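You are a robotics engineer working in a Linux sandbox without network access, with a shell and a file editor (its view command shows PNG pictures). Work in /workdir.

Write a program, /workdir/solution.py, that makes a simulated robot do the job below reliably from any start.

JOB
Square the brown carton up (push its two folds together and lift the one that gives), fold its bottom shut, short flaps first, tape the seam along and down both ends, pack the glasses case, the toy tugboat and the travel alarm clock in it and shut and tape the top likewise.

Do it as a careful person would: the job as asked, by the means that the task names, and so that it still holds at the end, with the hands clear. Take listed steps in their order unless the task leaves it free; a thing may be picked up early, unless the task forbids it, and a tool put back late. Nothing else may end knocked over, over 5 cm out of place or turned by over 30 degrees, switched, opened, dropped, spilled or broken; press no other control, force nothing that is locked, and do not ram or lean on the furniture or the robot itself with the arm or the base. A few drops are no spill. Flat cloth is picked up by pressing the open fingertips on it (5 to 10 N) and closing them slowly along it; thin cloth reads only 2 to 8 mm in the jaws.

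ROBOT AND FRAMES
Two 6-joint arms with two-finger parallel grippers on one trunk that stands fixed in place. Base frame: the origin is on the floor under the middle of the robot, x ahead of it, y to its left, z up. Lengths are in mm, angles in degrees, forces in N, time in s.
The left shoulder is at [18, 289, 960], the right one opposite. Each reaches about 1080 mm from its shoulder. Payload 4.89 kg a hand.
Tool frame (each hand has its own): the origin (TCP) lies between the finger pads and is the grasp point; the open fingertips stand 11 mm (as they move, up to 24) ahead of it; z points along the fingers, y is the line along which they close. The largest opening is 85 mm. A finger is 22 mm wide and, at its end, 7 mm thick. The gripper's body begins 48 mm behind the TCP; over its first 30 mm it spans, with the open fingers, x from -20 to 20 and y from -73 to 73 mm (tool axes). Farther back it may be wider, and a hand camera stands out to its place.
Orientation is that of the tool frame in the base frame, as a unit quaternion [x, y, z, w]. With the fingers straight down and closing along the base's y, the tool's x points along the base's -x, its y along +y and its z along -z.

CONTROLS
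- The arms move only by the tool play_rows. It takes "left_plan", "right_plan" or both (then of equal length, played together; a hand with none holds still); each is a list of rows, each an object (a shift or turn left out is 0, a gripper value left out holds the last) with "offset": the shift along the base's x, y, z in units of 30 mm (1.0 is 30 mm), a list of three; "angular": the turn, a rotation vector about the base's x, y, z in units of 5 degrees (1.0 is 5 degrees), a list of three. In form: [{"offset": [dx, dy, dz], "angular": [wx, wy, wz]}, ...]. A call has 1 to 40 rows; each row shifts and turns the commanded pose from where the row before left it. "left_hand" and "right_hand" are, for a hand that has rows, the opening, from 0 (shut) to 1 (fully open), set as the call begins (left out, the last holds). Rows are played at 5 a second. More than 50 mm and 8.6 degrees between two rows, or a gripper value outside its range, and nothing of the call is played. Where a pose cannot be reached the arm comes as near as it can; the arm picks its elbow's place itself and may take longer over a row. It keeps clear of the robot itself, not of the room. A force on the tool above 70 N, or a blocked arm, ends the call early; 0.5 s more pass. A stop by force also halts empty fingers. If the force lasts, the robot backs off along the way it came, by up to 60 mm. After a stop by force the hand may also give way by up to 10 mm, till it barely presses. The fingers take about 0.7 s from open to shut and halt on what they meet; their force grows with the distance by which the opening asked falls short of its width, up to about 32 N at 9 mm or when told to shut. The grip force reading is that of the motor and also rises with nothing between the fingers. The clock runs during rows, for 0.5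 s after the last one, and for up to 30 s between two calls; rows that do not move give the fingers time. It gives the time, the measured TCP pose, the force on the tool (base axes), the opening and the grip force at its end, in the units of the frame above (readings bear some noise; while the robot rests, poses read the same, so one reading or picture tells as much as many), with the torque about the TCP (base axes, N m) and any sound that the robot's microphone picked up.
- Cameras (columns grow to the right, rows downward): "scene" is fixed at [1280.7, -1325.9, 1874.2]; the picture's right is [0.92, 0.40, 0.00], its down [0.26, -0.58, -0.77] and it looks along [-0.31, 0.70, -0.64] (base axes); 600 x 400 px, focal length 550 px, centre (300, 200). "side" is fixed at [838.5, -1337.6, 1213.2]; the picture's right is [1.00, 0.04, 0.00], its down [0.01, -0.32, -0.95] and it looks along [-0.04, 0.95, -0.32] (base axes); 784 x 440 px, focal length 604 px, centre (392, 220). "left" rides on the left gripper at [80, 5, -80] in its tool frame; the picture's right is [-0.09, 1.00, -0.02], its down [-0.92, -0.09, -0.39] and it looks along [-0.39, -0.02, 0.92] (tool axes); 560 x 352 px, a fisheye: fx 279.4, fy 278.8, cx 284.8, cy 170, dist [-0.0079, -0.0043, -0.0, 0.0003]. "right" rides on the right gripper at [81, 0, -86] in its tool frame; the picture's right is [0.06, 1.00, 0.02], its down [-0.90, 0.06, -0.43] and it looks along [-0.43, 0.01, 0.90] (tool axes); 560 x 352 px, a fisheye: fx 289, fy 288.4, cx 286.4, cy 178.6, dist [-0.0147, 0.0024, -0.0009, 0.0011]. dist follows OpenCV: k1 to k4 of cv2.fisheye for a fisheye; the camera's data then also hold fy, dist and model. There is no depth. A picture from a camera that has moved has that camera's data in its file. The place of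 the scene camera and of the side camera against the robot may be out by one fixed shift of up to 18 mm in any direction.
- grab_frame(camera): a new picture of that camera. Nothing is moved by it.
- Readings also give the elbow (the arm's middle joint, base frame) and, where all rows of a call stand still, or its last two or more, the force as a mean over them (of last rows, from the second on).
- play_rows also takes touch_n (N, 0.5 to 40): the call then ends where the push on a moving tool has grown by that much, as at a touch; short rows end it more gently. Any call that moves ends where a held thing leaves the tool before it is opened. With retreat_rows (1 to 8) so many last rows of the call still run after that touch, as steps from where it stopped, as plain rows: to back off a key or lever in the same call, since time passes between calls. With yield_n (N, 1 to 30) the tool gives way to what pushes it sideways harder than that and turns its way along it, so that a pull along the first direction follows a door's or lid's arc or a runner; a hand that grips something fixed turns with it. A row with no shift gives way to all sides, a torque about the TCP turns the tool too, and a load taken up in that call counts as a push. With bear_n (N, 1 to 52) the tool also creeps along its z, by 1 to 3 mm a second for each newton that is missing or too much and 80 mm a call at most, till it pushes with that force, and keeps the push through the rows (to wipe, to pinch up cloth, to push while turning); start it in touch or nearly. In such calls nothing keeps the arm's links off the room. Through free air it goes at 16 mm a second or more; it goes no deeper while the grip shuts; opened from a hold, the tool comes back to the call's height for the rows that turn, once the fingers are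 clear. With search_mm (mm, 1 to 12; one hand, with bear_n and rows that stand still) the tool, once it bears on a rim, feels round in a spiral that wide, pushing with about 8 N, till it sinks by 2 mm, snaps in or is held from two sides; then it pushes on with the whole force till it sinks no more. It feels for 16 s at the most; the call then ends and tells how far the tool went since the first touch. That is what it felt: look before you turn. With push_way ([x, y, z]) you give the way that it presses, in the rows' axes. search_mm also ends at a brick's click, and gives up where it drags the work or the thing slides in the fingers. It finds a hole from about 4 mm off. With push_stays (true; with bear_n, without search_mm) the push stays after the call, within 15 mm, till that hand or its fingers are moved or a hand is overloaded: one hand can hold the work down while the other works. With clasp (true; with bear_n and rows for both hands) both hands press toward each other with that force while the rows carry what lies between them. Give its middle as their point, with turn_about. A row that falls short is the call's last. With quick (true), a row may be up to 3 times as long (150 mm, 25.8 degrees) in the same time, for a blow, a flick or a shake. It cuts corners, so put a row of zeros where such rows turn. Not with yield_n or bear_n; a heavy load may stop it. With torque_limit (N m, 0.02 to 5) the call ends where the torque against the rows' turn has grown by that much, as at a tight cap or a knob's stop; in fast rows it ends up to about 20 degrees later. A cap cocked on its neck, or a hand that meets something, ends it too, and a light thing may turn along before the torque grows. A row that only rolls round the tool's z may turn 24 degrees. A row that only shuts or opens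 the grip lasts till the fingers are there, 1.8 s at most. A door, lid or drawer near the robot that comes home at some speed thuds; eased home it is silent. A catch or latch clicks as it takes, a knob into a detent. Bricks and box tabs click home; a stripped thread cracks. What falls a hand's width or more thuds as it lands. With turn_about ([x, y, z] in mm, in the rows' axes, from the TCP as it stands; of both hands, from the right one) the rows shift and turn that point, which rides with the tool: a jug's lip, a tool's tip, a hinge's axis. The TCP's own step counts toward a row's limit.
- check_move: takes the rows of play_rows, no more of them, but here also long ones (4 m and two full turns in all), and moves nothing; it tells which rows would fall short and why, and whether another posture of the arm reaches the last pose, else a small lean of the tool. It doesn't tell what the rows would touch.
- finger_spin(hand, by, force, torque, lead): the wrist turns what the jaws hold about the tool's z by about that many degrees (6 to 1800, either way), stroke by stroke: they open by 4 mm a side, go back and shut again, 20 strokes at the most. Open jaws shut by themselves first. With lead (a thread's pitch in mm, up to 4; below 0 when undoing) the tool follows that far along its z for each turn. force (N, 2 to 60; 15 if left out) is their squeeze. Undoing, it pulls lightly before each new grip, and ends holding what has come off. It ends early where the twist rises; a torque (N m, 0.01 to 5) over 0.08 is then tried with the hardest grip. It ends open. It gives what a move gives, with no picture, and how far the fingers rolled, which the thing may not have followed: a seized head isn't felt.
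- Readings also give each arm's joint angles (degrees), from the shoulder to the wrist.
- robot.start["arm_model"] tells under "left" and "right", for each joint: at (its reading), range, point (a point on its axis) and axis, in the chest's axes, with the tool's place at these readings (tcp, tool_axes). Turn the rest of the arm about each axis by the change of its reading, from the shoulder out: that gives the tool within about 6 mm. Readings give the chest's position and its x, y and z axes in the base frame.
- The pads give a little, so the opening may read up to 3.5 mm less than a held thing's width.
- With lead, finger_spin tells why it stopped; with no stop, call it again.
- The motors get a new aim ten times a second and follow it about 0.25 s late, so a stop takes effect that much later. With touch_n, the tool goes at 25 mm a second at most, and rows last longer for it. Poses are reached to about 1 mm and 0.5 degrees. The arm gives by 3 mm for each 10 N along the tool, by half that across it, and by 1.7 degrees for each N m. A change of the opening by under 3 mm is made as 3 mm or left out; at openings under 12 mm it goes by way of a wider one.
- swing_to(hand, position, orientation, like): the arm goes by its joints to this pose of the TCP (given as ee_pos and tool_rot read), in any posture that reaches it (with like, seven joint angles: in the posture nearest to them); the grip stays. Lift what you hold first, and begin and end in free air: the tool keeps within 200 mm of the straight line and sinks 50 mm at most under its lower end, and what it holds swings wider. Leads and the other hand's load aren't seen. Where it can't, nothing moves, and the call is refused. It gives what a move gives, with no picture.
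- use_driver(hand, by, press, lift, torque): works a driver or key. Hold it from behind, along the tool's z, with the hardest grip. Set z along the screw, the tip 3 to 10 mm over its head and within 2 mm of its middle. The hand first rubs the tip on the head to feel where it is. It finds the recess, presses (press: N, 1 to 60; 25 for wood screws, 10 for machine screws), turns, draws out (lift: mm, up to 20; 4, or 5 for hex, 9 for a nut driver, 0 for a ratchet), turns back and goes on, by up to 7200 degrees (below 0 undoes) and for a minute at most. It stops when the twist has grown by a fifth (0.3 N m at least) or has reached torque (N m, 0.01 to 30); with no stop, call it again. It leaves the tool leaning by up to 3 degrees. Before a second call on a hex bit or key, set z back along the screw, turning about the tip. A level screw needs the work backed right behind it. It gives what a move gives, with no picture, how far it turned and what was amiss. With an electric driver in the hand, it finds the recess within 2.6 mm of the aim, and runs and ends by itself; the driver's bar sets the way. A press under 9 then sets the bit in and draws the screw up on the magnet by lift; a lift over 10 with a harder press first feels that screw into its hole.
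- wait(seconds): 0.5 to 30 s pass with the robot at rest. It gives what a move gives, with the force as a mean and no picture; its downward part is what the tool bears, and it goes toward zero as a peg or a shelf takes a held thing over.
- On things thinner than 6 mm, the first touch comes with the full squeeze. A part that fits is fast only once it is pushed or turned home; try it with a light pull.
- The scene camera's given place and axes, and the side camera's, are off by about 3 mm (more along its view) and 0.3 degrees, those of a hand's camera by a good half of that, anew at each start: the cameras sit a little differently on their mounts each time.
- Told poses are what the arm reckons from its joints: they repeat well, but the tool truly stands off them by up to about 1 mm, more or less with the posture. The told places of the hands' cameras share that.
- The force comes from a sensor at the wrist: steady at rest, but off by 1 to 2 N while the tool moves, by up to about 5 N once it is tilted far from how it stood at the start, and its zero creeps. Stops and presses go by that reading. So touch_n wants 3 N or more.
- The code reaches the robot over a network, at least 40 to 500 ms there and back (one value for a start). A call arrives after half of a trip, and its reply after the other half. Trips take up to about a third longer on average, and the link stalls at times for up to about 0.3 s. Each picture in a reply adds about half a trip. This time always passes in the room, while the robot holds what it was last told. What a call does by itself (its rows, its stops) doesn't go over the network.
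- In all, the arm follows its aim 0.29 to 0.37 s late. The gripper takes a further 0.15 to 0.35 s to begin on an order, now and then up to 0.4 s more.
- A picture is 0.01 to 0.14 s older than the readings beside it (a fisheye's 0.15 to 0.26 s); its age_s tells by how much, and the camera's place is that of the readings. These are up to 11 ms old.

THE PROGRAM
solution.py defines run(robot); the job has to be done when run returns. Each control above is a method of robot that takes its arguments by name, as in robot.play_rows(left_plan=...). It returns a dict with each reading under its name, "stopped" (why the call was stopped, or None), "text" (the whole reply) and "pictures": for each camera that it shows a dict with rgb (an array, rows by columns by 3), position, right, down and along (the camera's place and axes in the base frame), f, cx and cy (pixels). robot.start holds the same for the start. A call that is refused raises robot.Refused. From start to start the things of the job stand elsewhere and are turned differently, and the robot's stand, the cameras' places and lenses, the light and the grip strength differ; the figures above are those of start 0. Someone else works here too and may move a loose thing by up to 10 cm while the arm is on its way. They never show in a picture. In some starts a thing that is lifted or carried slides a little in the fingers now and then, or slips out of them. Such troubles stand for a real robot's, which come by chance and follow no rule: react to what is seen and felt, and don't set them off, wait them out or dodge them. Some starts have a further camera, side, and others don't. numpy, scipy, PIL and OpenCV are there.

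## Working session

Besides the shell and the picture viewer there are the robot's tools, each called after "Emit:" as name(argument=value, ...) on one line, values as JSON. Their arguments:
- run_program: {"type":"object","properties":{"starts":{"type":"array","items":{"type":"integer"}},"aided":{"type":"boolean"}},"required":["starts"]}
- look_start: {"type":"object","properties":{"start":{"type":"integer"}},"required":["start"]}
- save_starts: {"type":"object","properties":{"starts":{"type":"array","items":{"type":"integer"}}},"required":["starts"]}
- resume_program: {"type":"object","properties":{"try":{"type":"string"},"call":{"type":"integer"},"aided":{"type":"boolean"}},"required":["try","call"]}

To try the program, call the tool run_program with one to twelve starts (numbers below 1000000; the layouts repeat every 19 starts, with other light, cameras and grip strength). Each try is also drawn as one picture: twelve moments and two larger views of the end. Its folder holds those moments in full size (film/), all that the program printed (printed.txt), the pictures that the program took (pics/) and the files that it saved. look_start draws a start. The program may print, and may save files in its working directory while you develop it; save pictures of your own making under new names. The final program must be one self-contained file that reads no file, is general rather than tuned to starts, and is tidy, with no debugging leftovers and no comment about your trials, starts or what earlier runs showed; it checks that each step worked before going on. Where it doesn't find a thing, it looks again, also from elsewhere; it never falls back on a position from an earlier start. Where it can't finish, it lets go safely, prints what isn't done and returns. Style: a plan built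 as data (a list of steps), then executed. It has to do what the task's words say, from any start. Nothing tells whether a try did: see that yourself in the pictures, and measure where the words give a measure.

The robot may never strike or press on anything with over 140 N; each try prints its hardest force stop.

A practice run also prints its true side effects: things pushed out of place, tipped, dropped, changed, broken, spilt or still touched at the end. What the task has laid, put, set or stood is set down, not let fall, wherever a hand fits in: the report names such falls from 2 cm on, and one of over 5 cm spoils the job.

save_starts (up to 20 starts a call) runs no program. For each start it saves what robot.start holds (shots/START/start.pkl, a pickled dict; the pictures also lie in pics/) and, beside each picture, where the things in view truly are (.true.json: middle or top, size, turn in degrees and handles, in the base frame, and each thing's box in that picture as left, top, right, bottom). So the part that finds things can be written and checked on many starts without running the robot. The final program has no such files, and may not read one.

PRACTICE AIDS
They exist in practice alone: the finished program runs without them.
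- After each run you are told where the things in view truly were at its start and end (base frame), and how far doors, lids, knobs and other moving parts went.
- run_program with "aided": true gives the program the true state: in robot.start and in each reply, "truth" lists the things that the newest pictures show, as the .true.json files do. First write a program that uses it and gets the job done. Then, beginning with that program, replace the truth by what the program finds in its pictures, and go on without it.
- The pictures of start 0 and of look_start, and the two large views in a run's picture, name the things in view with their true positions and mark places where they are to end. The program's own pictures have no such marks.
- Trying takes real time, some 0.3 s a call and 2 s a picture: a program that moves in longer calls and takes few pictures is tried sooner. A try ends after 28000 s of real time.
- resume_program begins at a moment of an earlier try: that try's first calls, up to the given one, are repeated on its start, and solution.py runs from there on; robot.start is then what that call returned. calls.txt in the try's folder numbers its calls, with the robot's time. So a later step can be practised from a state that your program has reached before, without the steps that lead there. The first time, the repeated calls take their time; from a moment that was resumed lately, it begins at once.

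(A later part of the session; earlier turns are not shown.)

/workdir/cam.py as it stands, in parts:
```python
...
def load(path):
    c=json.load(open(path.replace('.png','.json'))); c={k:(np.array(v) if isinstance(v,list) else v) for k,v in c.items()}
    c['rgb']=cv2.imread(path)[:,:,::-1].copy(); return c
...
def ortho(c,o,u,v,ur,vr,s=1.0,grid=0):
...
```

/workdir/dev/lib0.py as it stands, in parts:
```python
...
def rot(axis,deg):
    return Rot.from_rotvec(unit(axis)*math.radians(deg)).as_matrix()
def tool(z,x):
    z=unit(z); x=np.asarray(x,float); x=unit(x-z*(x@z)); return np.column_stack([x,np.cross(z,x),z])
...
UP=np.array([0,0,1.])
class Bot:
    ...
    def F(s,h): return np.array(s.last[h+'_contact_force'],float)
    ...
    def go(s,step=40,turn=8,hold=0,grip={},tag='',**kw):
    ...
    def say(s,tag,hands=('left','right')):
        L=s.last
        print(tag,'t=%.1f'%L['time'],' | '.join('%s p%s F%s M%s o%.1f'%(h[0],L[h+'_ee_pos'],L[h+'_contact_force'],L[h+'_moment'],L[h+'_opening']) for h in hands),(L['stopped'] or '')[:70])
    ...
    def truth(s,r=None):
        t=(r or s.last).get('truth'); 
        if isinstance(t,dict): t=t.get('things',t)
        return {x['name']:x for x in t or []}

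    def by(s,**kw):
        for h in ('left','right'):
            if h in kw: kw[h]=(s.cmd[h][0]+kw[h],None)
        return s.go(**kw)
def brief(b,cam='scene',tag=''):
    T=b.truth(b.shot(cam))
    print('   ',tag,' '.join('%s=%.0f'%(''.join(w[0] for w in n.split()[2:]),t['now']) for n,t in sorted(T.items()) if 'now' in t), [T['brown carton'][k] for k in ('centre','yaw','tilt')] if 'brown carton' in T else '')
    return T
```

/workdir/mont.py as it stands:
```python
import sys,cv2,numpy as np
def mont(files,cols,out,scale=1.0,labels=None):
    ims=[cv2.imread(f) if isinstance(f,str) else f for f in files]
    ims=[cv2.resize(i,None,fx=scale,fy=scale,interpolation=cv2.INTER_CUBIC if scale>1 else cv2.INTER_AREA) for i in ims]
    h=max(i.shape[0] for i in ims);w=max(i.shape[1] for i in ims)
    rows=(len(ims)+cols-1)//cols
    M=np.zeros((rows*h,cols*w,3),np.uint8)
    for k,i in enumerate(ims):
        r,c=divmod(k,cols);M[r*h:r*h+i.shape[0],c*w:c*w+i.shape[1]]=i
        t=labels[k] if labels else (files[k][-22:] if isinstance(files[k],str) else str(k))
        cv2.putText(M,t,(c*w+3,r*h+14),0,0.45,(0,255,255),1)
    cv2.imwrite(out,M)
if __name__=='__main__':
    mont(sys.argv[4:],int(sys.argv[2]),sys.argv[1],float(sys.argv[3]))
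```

View /workdir/tmp/a.png

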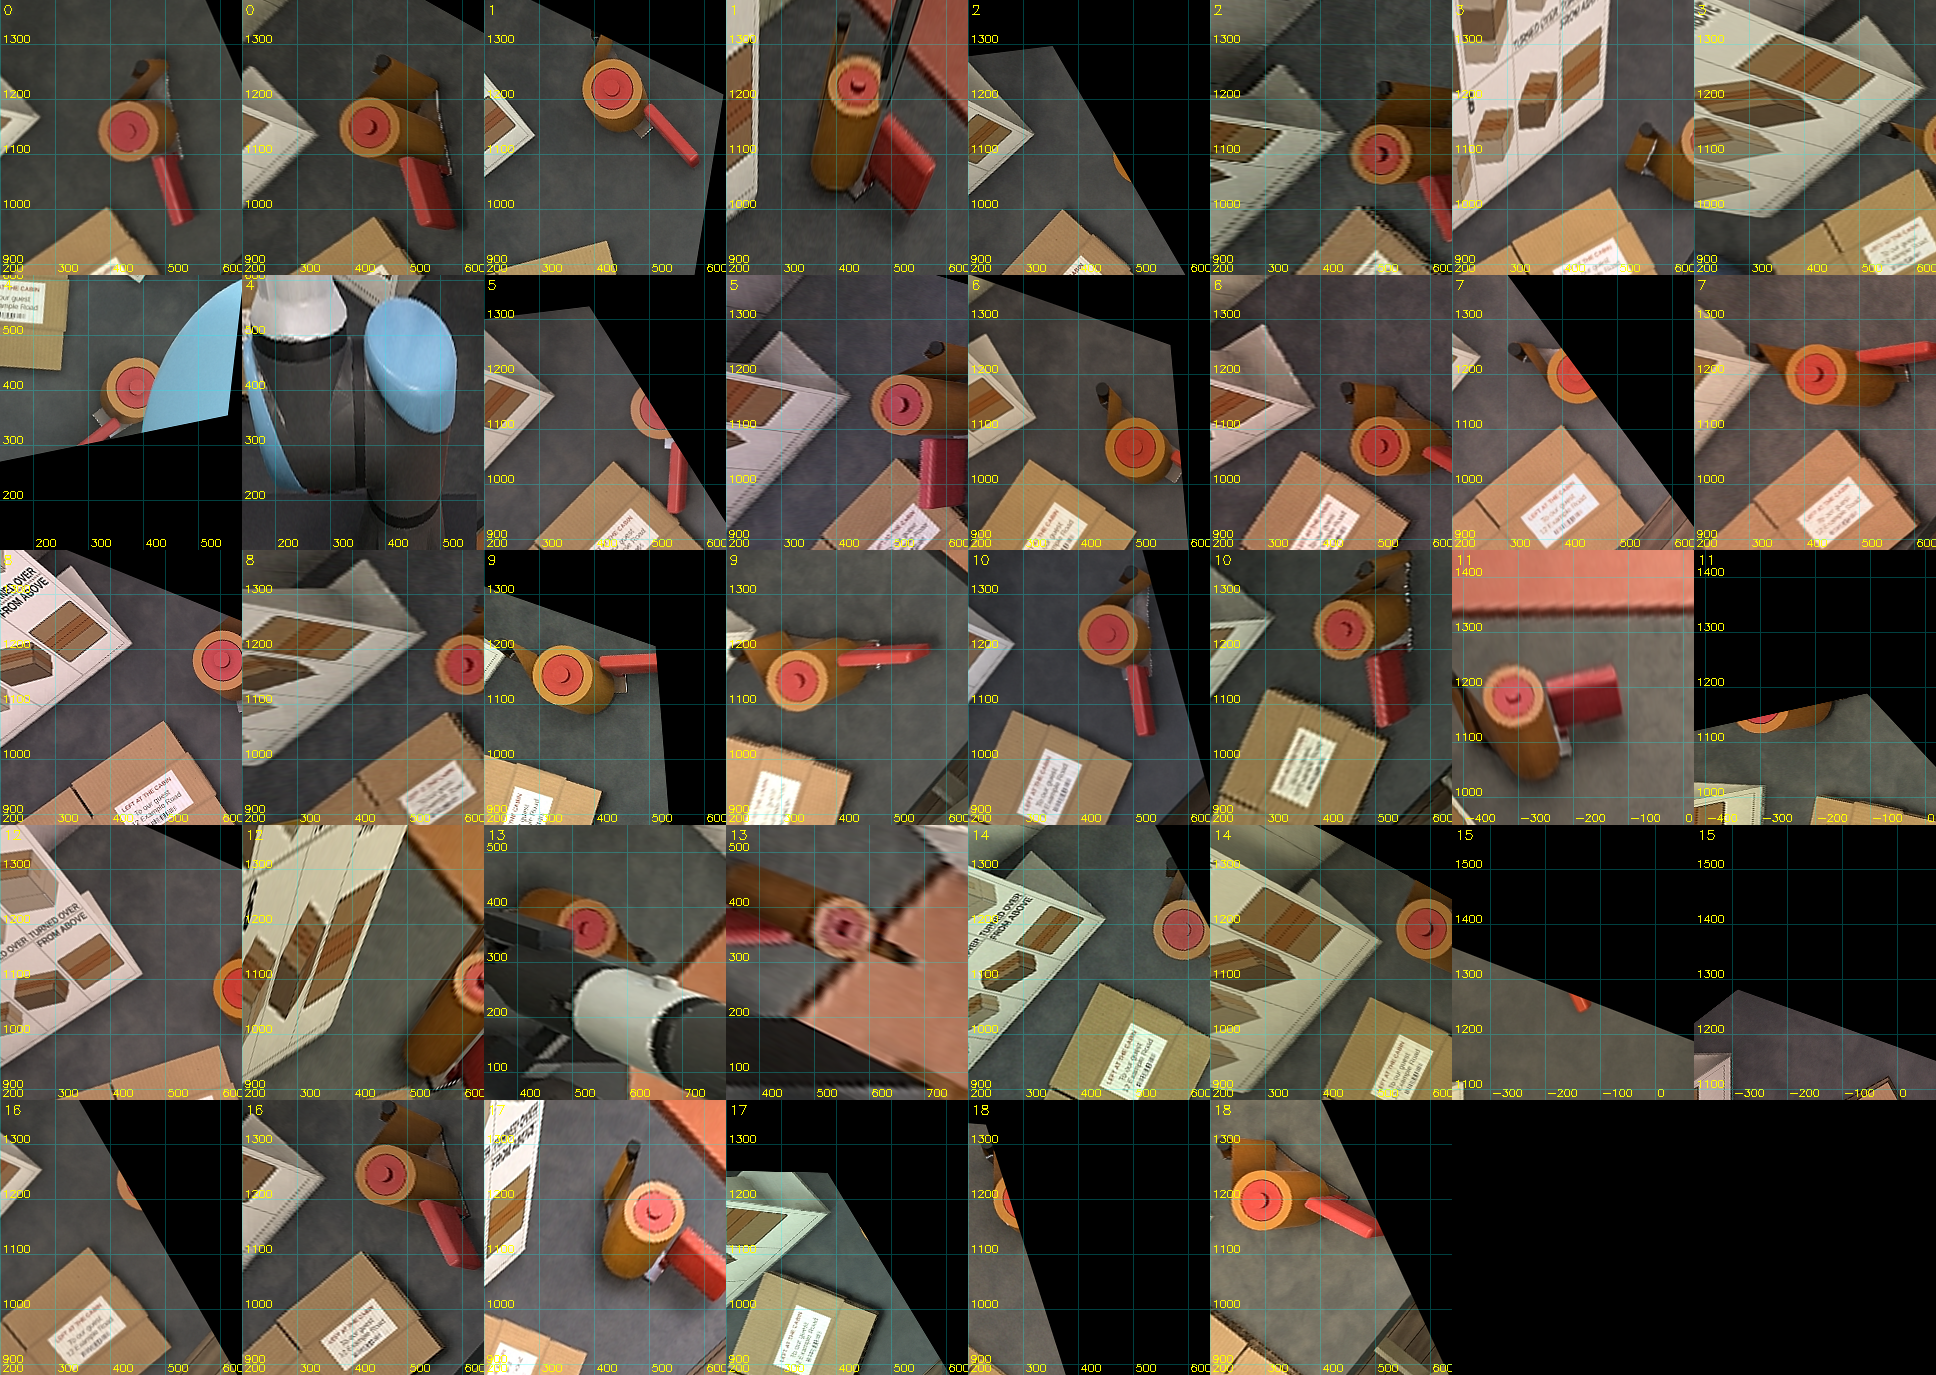

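Emit:
save_starts(starts=[19,22,26,28,30,34,37,41,45,47,49,53,56,1007,1022,500011])

```text
shots/19: start.pkl, pics/000_scene.true.json, pics/000_right.true.json, pics/000_left.true.json, pics/000_side.true.json
shots/22: start.pkl, pics/000_scene.true.json, pics/000_right.true.json, pics/000_left.true.json, pics/000_side.true.json
shots/26: start.pkl, pics/000_scene.true.json, pics/000_right.true.json, pics/000_left.true.json, pics/000_side.true.json
shots/28: start.pkl, pics/000_scene.true.json, pics/000_right.true.json, pics/000_left.true.json, pics/000_side.true.json
shots/30: start.pkl, pics/000_scene.true.json, pics/000_right.true.json, pics/000_left.true.json, pics/000_side.true.json
shots/34: start.pkl, pics/000_scene.true.json, pics/000_right.true.json, pics/000_left.true.json, pics/000_side.true.json
shots/37: start.pkl, pics/000_scene.true.json, pics/000_right.true.json, pics/000_left.true.json, pics/000_side.true.json
shots/41: start.pkl, pics/000_scene.true.json, pics/000_right.true.json, pics/000_left.true.json, pics/000_side.true.json
shots/45: start.pkl, pics/000_scene.true.json, pics/000_right.true.json, pics/000_left.true.json, pics/000_side.true.json
shots/47: start.pkl, pics/000_scene.true.json, pics/000_right.true.json, pics/000_left.true.json, pics/000_side.true.json
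shots/49: start.pkl, pics/000_scene.true.json, pics/000_right.true.json, pics/000_left.true.json, pics/000_side.true.json
shots/53: start.pkl, pics/000_scene.true.json, pics/000_right.true.json, pics/000_left.true.json, pics/000_side.true.json
shots/56: start.pkl, pics/000_scene.true.json, pics/000_right.true.json, pics/000_left.true.json, pics/000_side.true.json
shots/1007: start.pkl, pics/000_scene.true.json, pics/000_right.true.json, pics/000_left.true.json, pics/000_side.true.json
shots/1022: start.pkl, pics/000_scene.true.json, pics/000_right.true.json, pics/000_left.true.json, pics/000_side.true.json
shots/500011: start.pkl, pics/000_scene.true.json, pics/000_right.true.json, pics/000_left.true.json, pics/000_side.true.json
```

```bash
cd /workdir; cat > gunpos.py <<'E'
from cam import *
from mont import mont
import pickle,glob
ims=[];lab=[]
for s in sorted([0,3,7,9,11,15,18,19, 22, 26, 28, 30, 34, 37, 41, 45, 47, 49, 53, 56, 1007, 1022, 500011],key=lambda s:(s%19,s)):
    d=pickle.load(open(f'shots/{s}/start.pkl','rb'))
    T={}
    for f in glob.glob(f'shots/{s}/pics/*.true.json'):
        for t in json.load(open(f))['things']: T[t['name']]=t
    t=T['brown carton']; z=t['foot_top_z'][0]
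    print(s,s%19,list(d['pictures']),t['centre'],t['yaw'],[(T[n]['centre'],T[n]['yaw'],T[n]['size']) for n in ('glasses case','red tape gun') if n in T])
    u=np.array([0,-1.,0]);v=np.array([1.,0,0]); sc=0.22
    a=ortho(d['pictures']['scene'],[0,0,z+40],u,v,(-600,900),(300,1600),sc,0).astype(float)
    if 'side' in d['pictures']:
        b=ortho(d['pictures']['side'],[0,0,z+40],u,v,(-600,900),(300,1600),sc).astype(float)
        a=np.where((a.sum(2)>0)[...,None],a,b)
    im=a.astype(np.uint8)
    for y,col in ((420,(0,255,0)),(-420,(255,128,0))):
        p=(int((-y+600)*sc),int((1600-60)*sc)); cv2.circle(im,p,int(1066*sc),col,1)
    ims.append(im);lab.append('%d (%d)'%(s,s%19))
mont(ims,6,'tmp/a.png',1.0,lab)
E
python3 gunpos.py
```

```text
0 0 ['scene', 'right', 'left', 'side'] [750.0, -207.0, 719.0] -55.0 [([637.0, 164.0, 733.0], 80.0, [140.0, 52.0, 32.0])]
19 0 ['scene', 'right', 'left', 'side'] [750.0, -207.0, 719.0] -55.0 [([637.0, 164.0, 733.0], 80.0, [140.0, 52.0, 32.0])]
1007 0 ['scene', 'right', 'left', 'side'] [750.0, -207.0, 719.0] -55.0 [([637.0, 164.0, 733.0], 80.0, [140.0, 52.0, 32.0])]
3 3 ['scene', 'right', 'left', 'side'] [846.0, -347.0, 715.0] -61.0 [([855.0, -114.0, 729.0], 55.0, [140.0, 52.0, 32.0])]
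22 3 ['scene', 'right', 'left', 'side'] [846.0, -347.0, 715.0] -61.0 [([855.0, -114.0, 729.0], 55.0, [140.0, 52.0, 32.0])]
41 3 ['scene', 'right', 'left', 'side'] [846.0, -347.0, 715.0] -61.0 [([855.0, -114.0, 729.0], 55.0, [140.0, 52.0, 32.0])]
7 7 ['scene', 'right', 'left', 'side'] [849.0, -256.0, 719.0] -50.0 [([608.0, 9.0, 733.0], -156.0, [140.0, 52.0, 32.0])]Traceback (most recent call last):
  File "/workdir/gunpos.py", line 10, in <module>
    t=T['brown carton']; z=t['foot_top_z'][0]
      ~^^^^^^^^^^^^^^^^
KeyError: 'brown carton'
```

View /workdir/tmp/a.png

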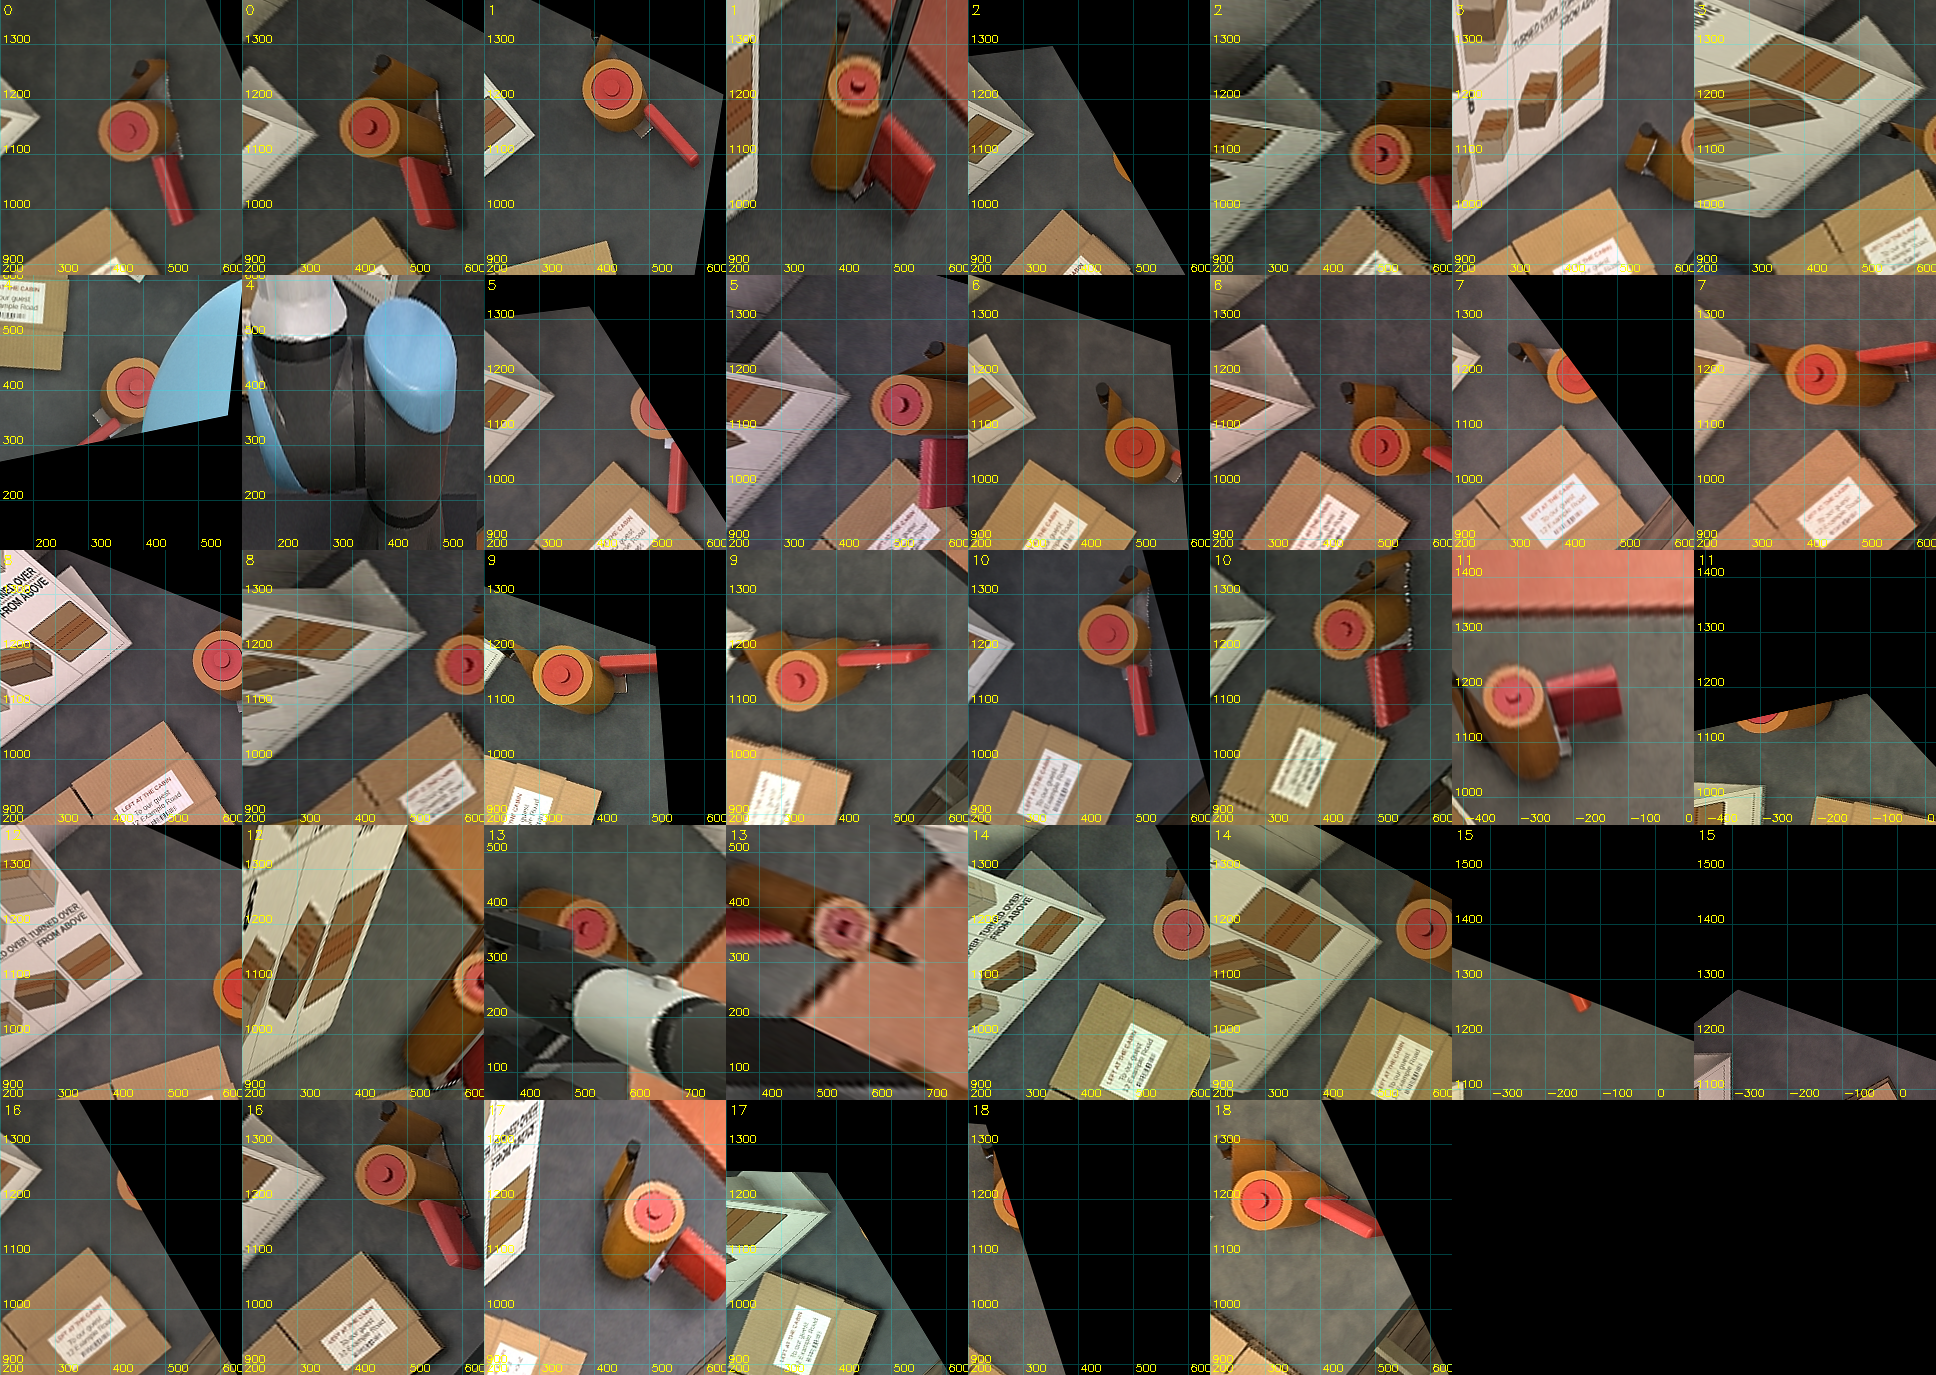

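```bash
cd /workdir
sed -i "s/t=T\['brown carton'\]; z=t\['foot_top_z'\]\[0\]/t=T.get('brown carton',T['glasses case']); z=t['foot_top_z'][0]/; /^    print/d" gunpos.py; python3 gunpos.py
```

```text
(no output)
```

View /workdir/tmp/a.png

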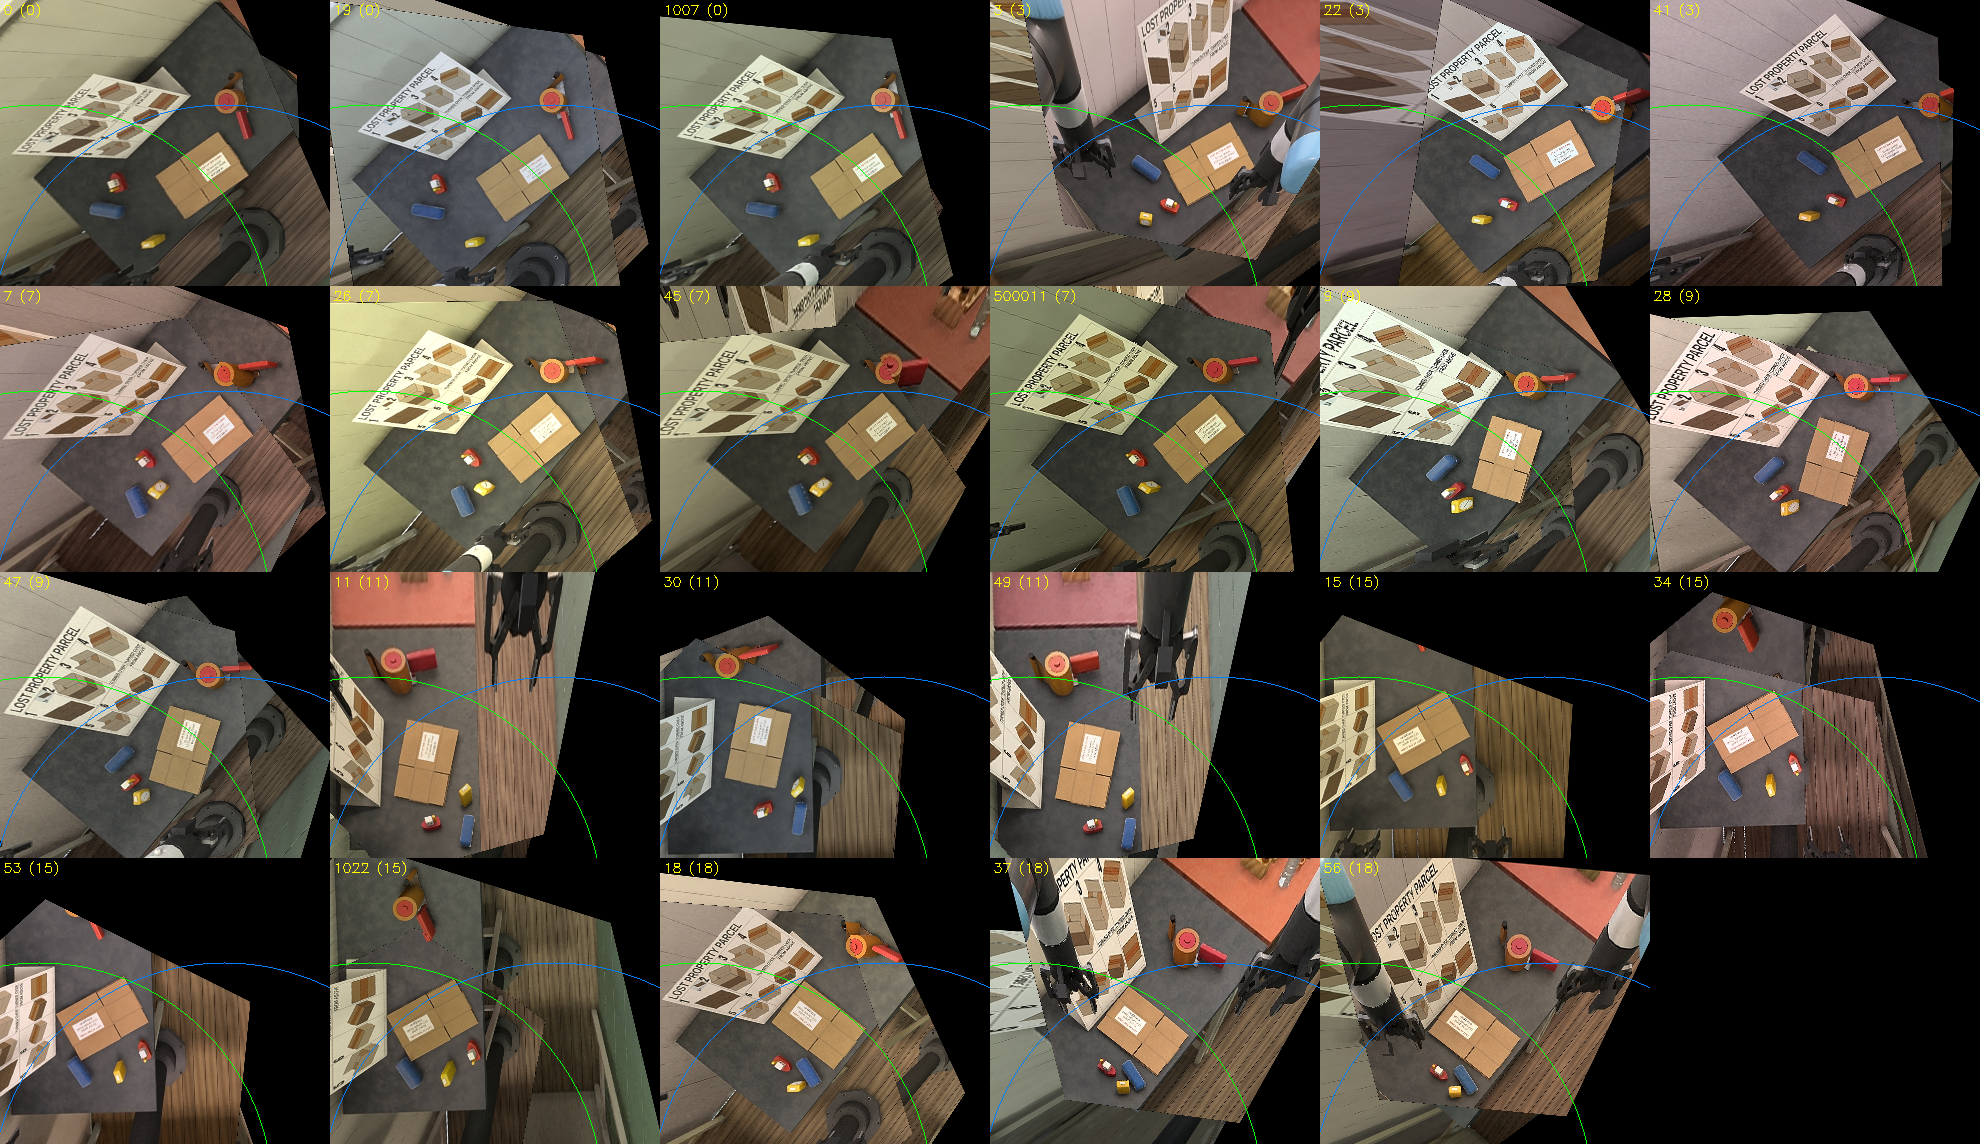

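```bash
cd /workdir
cat > dev/e5.py <<'E'
def run(robot):
    b=Bot(robot); T=b.truth(); b.quiet=True
    z0=716
    def frame(T):
        g=T['brown carton']; c=np.array(g['centre']); a=math.radians(g['yaw']); u=np.array([math.cos(a),math.sin(a),0]); v=np.cross(UP,u); c[2]=z0
        return c,u,v
    c,u,v=frame(T)
    def P(a,z,w=0): return c+u*a+v*w+UP*z
    tip=np.array([-11,0,21.])
    # drag test
    RL=tool(-UP,-u)
    b.go(left=(P(40,60),RL),grip={'left':0.6}); b.go(left=(P(40,31),RL),step=10,hold=2,tag='down')
    b.go(left=(P(40,29),RL),step=10,hold=2,tag='press')
    b.go(left=(P(10,29,-20),RL),step=3,tag='drag'); b.go(left=(P(0,29,-25),RL),step=3,tag='drag')
    b.go(left=(P(0,80,-25),RL)); T=brief(b); c,u,v=frame(T)
    def L(a,z,t=0):
        R=rot(v,-t)@tool(-UP,-u); return (P(a,z+22*math.sin(math.radians(t)))-R@tip,R)
    def R(a,z,t=0,up=0):
        R=rot(v,t)@tool(-UP,u); return (P(a,z)-R@(tip-[0,0,up]),R)
    b.go(left=L(-118,40),right=R(268,40),grip={'left':0.6,'right':0.6})
    b.go(left=L(-118,1),right=R(268,1),step=10,hold=2)
    b.go(left=L(-104,1),right=R(254,1),step=3,hold=2,tag='push')
    d=(40-b.F('right')@u)/6.4
    b.go(left=L(-104+d,1),right=R(254-d,1),step=2,hold=2,tag='push')
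    pre0=6+d
    def arc(th,pre=0):
        t=math.radians(th); lam=np.interp(th,[20,95],[0,50]); up=np.interp(th,[10,50],[7.7,20])
        return R(110+150*math.cos(t)+3.5*math.sin(t)-pre,3.5+150*math.sin(t)-3.5*math.cos(t)*min(1,th/40),lam,up)
    ths=[3,4,6,8,10,13,16,20]; pre=pre0*np.array([1,1,1,.9,.7,.5,.35,.2])
    b.go(left=[L(-110+p,1) for p in pre],right=[arc(t,p) for t,p in zip(ths,pre)],hold=2,tag='20'); brief(b)
    ths=range(25,61,5)
    b.go(left=[L(-108,1,np.interp(t,[20,80],[0,33])) for t in ths],right=[arc(t) for t in ths],hold=2,tag='60'); brief(b)
    ths=range(65,106,5)
    b.go(left=[L(-108,1,np.interp(t,[20,80],[0,33])) for t in ths],right=[arc(t) for t in ths],hold=2,tag='105'); brief(b)
    b.go(left=[L(-140,3,33),L(-300,30,33)],step=20,hold=2); b.say('left off'); brief(b)
    for top in (135,142,150):
        b.go(right=[arc(t) for t in np.linspace(110,top,8)],hold=2,tag=str(top)); brief(b)
        b.go(right=[arc(t) for t in np.linspace(top,90,10)],hold=2,tag='back')
        b.by(right=u*30+UP*15,step=5); brief(b)
        if top<150: b.go(right=[arc(t) for t in (85,90,95,100,105)],step=5)
E
cat dev/lib0.py dev/e5.py > solution.py
```

```text
(no output)
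```

Emit:
run_program(starts=[4], aided=true)

```text
start 4: the program ran to its end; ended at 64 s after 36 calls; force stops 0; side effects: lp carton left top is still touched; lp carton right is still touched; picture: runs/009_start4/film.png
truly, at the start (base frame, mm): brown carton middle [577.0, -6.0, 718.0], turned -94.0 degrees; glasses case middle [895.0, 138.0, 732.0], turned -50.0 degrees; brown carton inside top [535.0, -3.0, 794.0], turned -94.0 degrees; toy tugboat middle [861.0, 45.0, 738.0], turned 64.0 degrees; travel alarm clock middle [800.0, 132.0, 743.0], turned -133.0 degrees; leaflet middle [807.0, -292.0, 848.0], turned -126.0 degrees; brown carton back top flap middle [652.0, -161.0, 727.0], turned to 0.0 degrees (shut 90.0, open 0.0); brown carton back wall middle [566.0, -155.0, 727.0], turned to 178.0 degrees (shut 90.0, open 0.0); brown carton back bottom flap middle [480.0, -149.0, 727.0], turned to 0.0 degrees (shut 90.0, open 0.0); brown carton front top flap middle [663.0, -12.0, 718.0], turned to 0.0 degrees (shut 90.0, open 0.0); red tape gun middle [358.0, -361.0, 745.0], turned -52.0 degrees; brown carton left top flap middle [661.0, 23.0, 724.0], turned to 0.0 degrees (shut 90.0, open 0.0); brown carton left wall middle [579.0, 29.0, 724.0], turned to 2.0 degrees (shut 90.0, open 0.0); brown carton front bottom flap middle [490.0, 0.0, 718.0], turned to 0.0 degrees (shut 90.0, open 0.0)
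truly, at the end (base frame, mm): brown carton middle [532.0, 112.0, 767.0], turned -88.0 degrees; glasses case middle [895.0, 138.0, 732.0], turned -50.0 degrees; brown carton inside top [490.0, 146.0, 836.0], turned -88.0 degrees; toy tugboat middle [861.0, 45.0, 738.0], turned 64.0 degrees; travel alarm clock middle [800.0, 132.0, 743.0], turned -133.0 degrees; brown carton right wall middle [539.0, -45.0, 865.0], turned to 11.6 degrees (shut 90.0, open 0.0); brown carton left top flap middle [613.0, 156.0, 766.0], turned to -0.1 degrees (shut 90.0, open 0.0); brown carton left wall middle [531.0, 153.0, 767.0], turned to 11.6 degrees (shut 90.0, open 0.0); brown carton right top flap middle [621.0, -42.0, 863.0], turned to -0.0 degrees (shut 90.0, open 0.0); brown carton back wall middle [537.0, -3.0, 865.0], turned to 168.4 degrees (shut 90.0, open 0.0); brown carton right bottom flap middle [456.0, -46.0, 867.0], turned to 1.2 degrees (shut 90.0, open 0.0); brown carton front top flap middle [619.0, 115.0, 766.0], turned to 0.9 degrees (shut 90.0, open 0.0); brown carton back top flap middle [624.0, 0.0, 864.0], turned to -1.2 degrees (shut 90.0, open 0.0); brown carton back bottom flap middle [451.0, -5.0, 867.0], turned to -1.2 degrees (shut 90.0, open 0.0); brown carton left bottom flap middle [449.0, 151.0, 768.0], turned to 0.0 degrees (shut 90.0, open 0.0); brown carton front bottom flap middle [446.0, 109.0, 768.0], turned to 0.0 degrees (shut 90.0, open 0.0)
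truly, parts that move: brown carton back top flap turns from 90 (shut) to 0 (open) degrees: 0 at the start, -8.7 to 0 on the way, -1.2 at the end; brown carton back wall turns from 90 (shut) to 0 (open) degrees: 178 at the start, 127 to 178 on the way, 168.4 at the end; brown carton back bottom flap turns from 90 (shut) to 0 (open) degrees: 0 at the start, -7.2 to 0 on the way, -1.2 at the end; brown carton front top flap turns from 90 (shut) to 0 (open) degrees: 0 at the start, 0 to 12.9 on the way, 0.9 at the end; brown carton left top flap turns from 90 (shut) to 0 (open) degrees: 0 at the start, -12 to 0 on the way, -0.1 at the end; brown carton left wall turns from 90 (shut) to 0 (open) degrees: 2 at the start, 2 to 53 on the way, 11.6 at the end; brown carton front bottom flap turns from 90 (shut) to 0 (open) degrees: 0 at the start, 0 to 0 on the way, 0 at the end; brown carton left bottom flap turns from 90 (shut) to 0 (open) degrees: 0 at the start, 0 to 0 on the way, 0 at the end
06, 0.02] o51.7 | r p[540.5, -238.6, 737.8] F[-3.4, -28.6, 2.4] M[-0.32, 0.07, 0.3] o51.1 
20 t=23.1 l p[566.0, 152.7, 738.7] F[1.2, 10.3, 0.1] M[0.18, -0.01, 0.1] o51.7 | r p[541.0, -233.1, 778.7] F[-1.5, -10.7, 0.3] M[-0.15, 0.0, 0.18] o51.1 
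     bbf=0 btf=0 bw=165 fbf=0 ftf=0 lbf=0 ltf=0 lw=15 rbf=-0 [[559.0, 32.0, 720.0], -94.0, 1]
60 t=25.9 l p[567.0, 157.3, 740.7] F[-1.0, 2.3, -1.4] M[-0.06, -0.16, 0.03] o51.1 | r p[545.5, -167.6, 843.4] F[-2.6, -1.3, 1.0] M[-0.04, -0.33, -0.18] o51.1 
     bbf=0 btf=0 bw=127 fbf=0 ftf=0 lbf=0 ltf=0 lw=53 rbf=-0 rtf=-0 rw=53 [[559.0, 29.0, 732.0], -94.0, 4]
105 t=28.9 l p[567.1, 164.0, 738.9] F[0.6, 15.6, -8.6] M[0.21, -0.2, 0.17] o51.1 | r p[553.6, -55.9, 862.3] F[-6.8, -16.6, 13.8] M[0.01, -0.3, -0.46] o52.7 
     bbf=0 btf=0 bw=155 fbf=0 ftf=0 lbf=0 ltf=0 lw=25 rbf=-0 rtf=-0 rw=25 [[561.0, 55.0, 793.0], -94.0, 37]
left off t=30.4 l p[570.6, 214.3, 746.6] F[-1.2, 0.9, 0.0] M[-0.08, -0.19, 0.12] o51.1 | r p[553.3, -51.1, 857.3] F[-4.6, 0.0, 1.9] M[-0.21, -0.39, -0.52] o51.1 stopped in row 4 (right hand): the held thing left the tool; the comma
     bbf=0 btf=0 bw=154 fbf=-0 ftf=0 lbf=0 ltf=0 lw=26 rbf=-0 rtf=0 rw=26 [[562.0, 77.0, 778.0], -94.0, 34]
135 t=33.2 r p[557.7, 17.3, 820.2] F[-5.1, -0.4, 1.8] M[-0.16, -0.44, -0.6] o51.1 
     bbf=0 btf=0 bw=154 fbf=-0 ftf=0 lbf=0 ltf=0 lw=26 rbf=-0 rtf=0 rw=26 [[564.0, 110.0, 783.0], -94.0, 37]
back t=36.4 r p[550.2, -90.0, 861.8] F[-4.5, 1.2, 1.5] M[-0.29, -0.41, -0.49] o51.1 
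     bbf=0 btf=0 bw=157 fbf=-0 ftf=0 lbf=0 ltf=0 lw=23 rbf=-0 rtf=-0 rw=23 [[563.0, 101.0, 753.0], -94.0, 19]
142 t=46.3 r p[559.7, 24.8, 809.5] F[-5.8, -16.0, 6.0] M[0.54, -1.69, 0.29] o51.1 
     bbf=-7 btf=-6 bw=178 fbf=0 ftf=10 lbf=0 ltf=-9 lw=2 rbf=7 rtf=0 [[566.0, 179.0, 750.0], -94.0, 34]
back t=48.6 r p[554.4, -24.7, 847.5] F[-5.1, 0.7, 1.2] M[-0.21, -0.47, -0.55] o51.1 stopped in row 6 (left hand): the held thing left the tool; the comman
     bbf=-1 btf=-1 bw=175 fbf=0 ftf=1 lbf=0 ltf=-1 lw=5 rbf=1 rtf=0 rw=5 [[550.0, 124.0, 773.0], -90.0, 32]
150 t=59.3 r p[559.0, 39.5, 790.0] F[-6.7, -8.8, 3.7] M[0.13, -1.21, 0.29] o51.7 
     bbf=-5 btf=-9 bw=178 fbf=0 ftf=13 lbf=0 ltf=-12 lw=2 rbf=5 rtf=0 [[552.0, 196.0, 733.0], -90.0, 32]
back t=61.6 r p[551.8, -55.5, 857.9] F[-5.2, 0.3, 1.3] M[-0.21, -0.45, -0.59] o51.1 stopped in row 9 (left hand): the held thing left the tool; the comman
     bbf=-1 btf=-1 bw=168 fbf=0 ftf=1 lbf=0 ltf=-0 lw=12 rbf=1 rtf=-0 rw=12 [[532.0, 112.0, 767.0], -88.0, 27]
```

```bash
cd /workdir; R=$(ls -d runs/* | tail -1); head -9 $R/printed.txt | cut -c1-200; python3 mont.py tmp/a.png 3 0.9 $(ls $R/pics/*.png | grep -v 000_ | head -6 | tail -n 5 | head -3)
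```

```text
down t=4.8 l p[573.5, -45.7, 748.7] F[-0.9, 0.7, 4.3] M[0.05, 0.01, 0.0] o51.1 
press t=6.0 l p[573.7, -45.7, 748.6] F[-1.0, 1.5, 7.7] M[0.01, 0.09, -0.01] o51.7 
drag t=9.3 l p[556.8, -16.1, 748.6] F[1.7, -3.2, 6.1] M[-0.01, 0.07, 0.01] o51.7 
drag t=10.8 l p[551.9, -5.1, 748.8] F[0.8, -3.4, 5.8] M[0.02, -0.04, 0.0] o51.7 
     bbf=0 btf=0 bw=178 fbf=0 ftf=0 lbf=0 ltf=0 lw=2 [[559.0, 31.0, 718.0], -94.0, 0]
push t=18.9 l p[566.2, 151.5, 738.6] F[1.9, 17.4, 0.8] M[0.26, -0.01, 0.02] o51.7 | r p[540.2, -238.7, 737.7] F[-2.2, -17.6, 1.8] M[-0.17, 0.07, 0.24] o51.1 
push t=20.4 l p[566.1, 151.1, 738.8] F[2.8, 29.2, 1.8] M[0.53, 0.06, 0.02] o51.7 | r p[540.5, -238.6, 737.8] F[-3.4, -28.6, 2.4] M[-0.32, 0.07, 0.3] o51.1 
20 t=23.1 l p[566.0, 152.7, 738.7] F[1.2, 10.3, 0.1] M[0.18, -0.01, 0.1] o51.7 | r p[541.0, -233.1, 778.7] F[-1.5, -10.7, 0.3] M[-0.15, 0.0, 0.18] o51.1 
     bbf=0 btf=0 bw=165 fbf=0 ftf=0 lbf=0 ltf=0 lw=15 rbf=-0 [[559.0, 32.0, 720.0], -94.0, 1]
```

View /workdir/tmp/a.png

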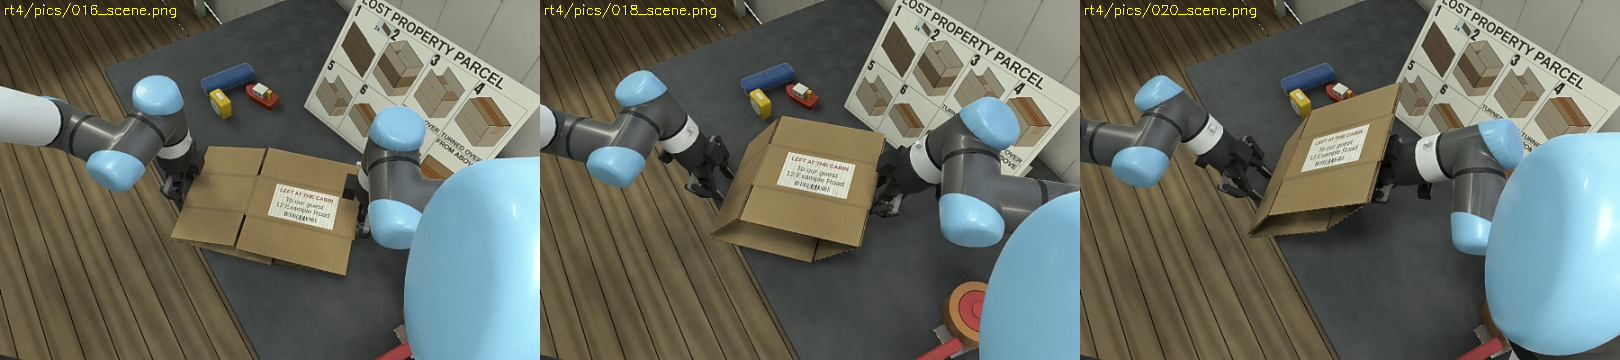

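```bash
cd /workdir
cat > dev/sq.py <<'E'
z0=716
def frame(T):
    g=T['brown carton']; c=np.array(g['centre']); a=math.radians(g['yaw']); u=np.array([math.cos(a),math.sin(a),0]); v=np.cross(UP,u); c[2]=z0
    return c,u,v
def square(b,tops=(145,)):
    c,u,v=frame(b.truth())
    def P(a,z,w=0): return c+u*a+v*w+UP*z
    tip=np.array([-11,0,21.])
    def L(a,z,t=0):
        R=rot(v,-t)@tool(-UP,-u); return (P(a,z+22*math.sin(math.radians(t)))-R@tip,R)
    def R(a,z,t=0,up=0):
        R=rot(v,t)@tool(-UP,u); return (P(a,z)-R@(tip-[0,0,up]),R)
    b.go(left=L(-118,40),right=R(268,40),grip={'left':0.6,'right':0.6})
    b.go(left=L(-118,1),right=R(268,1),step=10,hold=2)
    b.go(left=L(-104,1),right=R(254,1),step=3,hold=2)
    d=(40-b.F('right')@u)/6.4
    b.go(left=L(-104+d,1),right=R(254-d,1),step=2,hold=2,tag='push')
    pre0=6+d
    def arc(th,pre=0):
        t=math.radians(th); lam=np.interp(th,[40,90],[0,-15]); up=np.interp(th,[10,50],[7.7,20]); r=150
        if th>90-lam: r-=up; up=0
        return R(110+r*math.cos(t)+3.5*math.sin(t)-pre,3.5+r*math.sin(t)-3.5*math.cos(t)*min(1,th/40),lam,up)
    ths=[3,4,6,8,10,13,16,20]; pre=pre0*np.array([1,1,1,.9,.7,.5,.35,.2])
    b.go(left=[L(-110+p,1) for p in pre],right=[arc(t,p) for t,p in zip(ths,pre)],hold=2,tag='20'); brief(b)
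    ths=range(25,61,5)
    b.go(left=[L(-108,1,np.interp(t,[20,80],[0,35])) for t in ths],right=[arc(t) for t in ths],hold=2,tag='60'); brief(b)
    ths=range(65,111,5)
    b.go(left=[L(-108,1,np.interp(t,[20,80],[0,35])) for t in ths],right=[arc(t) for t in ths],hold=2,tag='110'); brief(b)
    b.go(left=[L(-140,3,35),L(-300,30,35)],step=20,hold=2); b.say('left off'); brief(b)
    for top in tops:
        b.go(right=[arc(t) for t in np.linspace(110,top,8)],hold=2,tag=str(top)); brief(b)
        b.go(right=[arc(t) for t in np.linspace(top,90,10)],hold=2,tag='back')
        b.by(right=u*30+UP*15,step=5); T=brief(b)
        if top<tops[-1]: b.go(right=[arc(t) for t in (85,90,95,100,105)],step=5)
    return T
E
cat > dev/e6.py <<'E'
def run(robot):
    b=Bot(robot); b.quiet=True
    square(b,(140,150))
E
cat dev/lib0.py dev/sq.py dev/e6.py > solution.py
```

```text
(no output)
```

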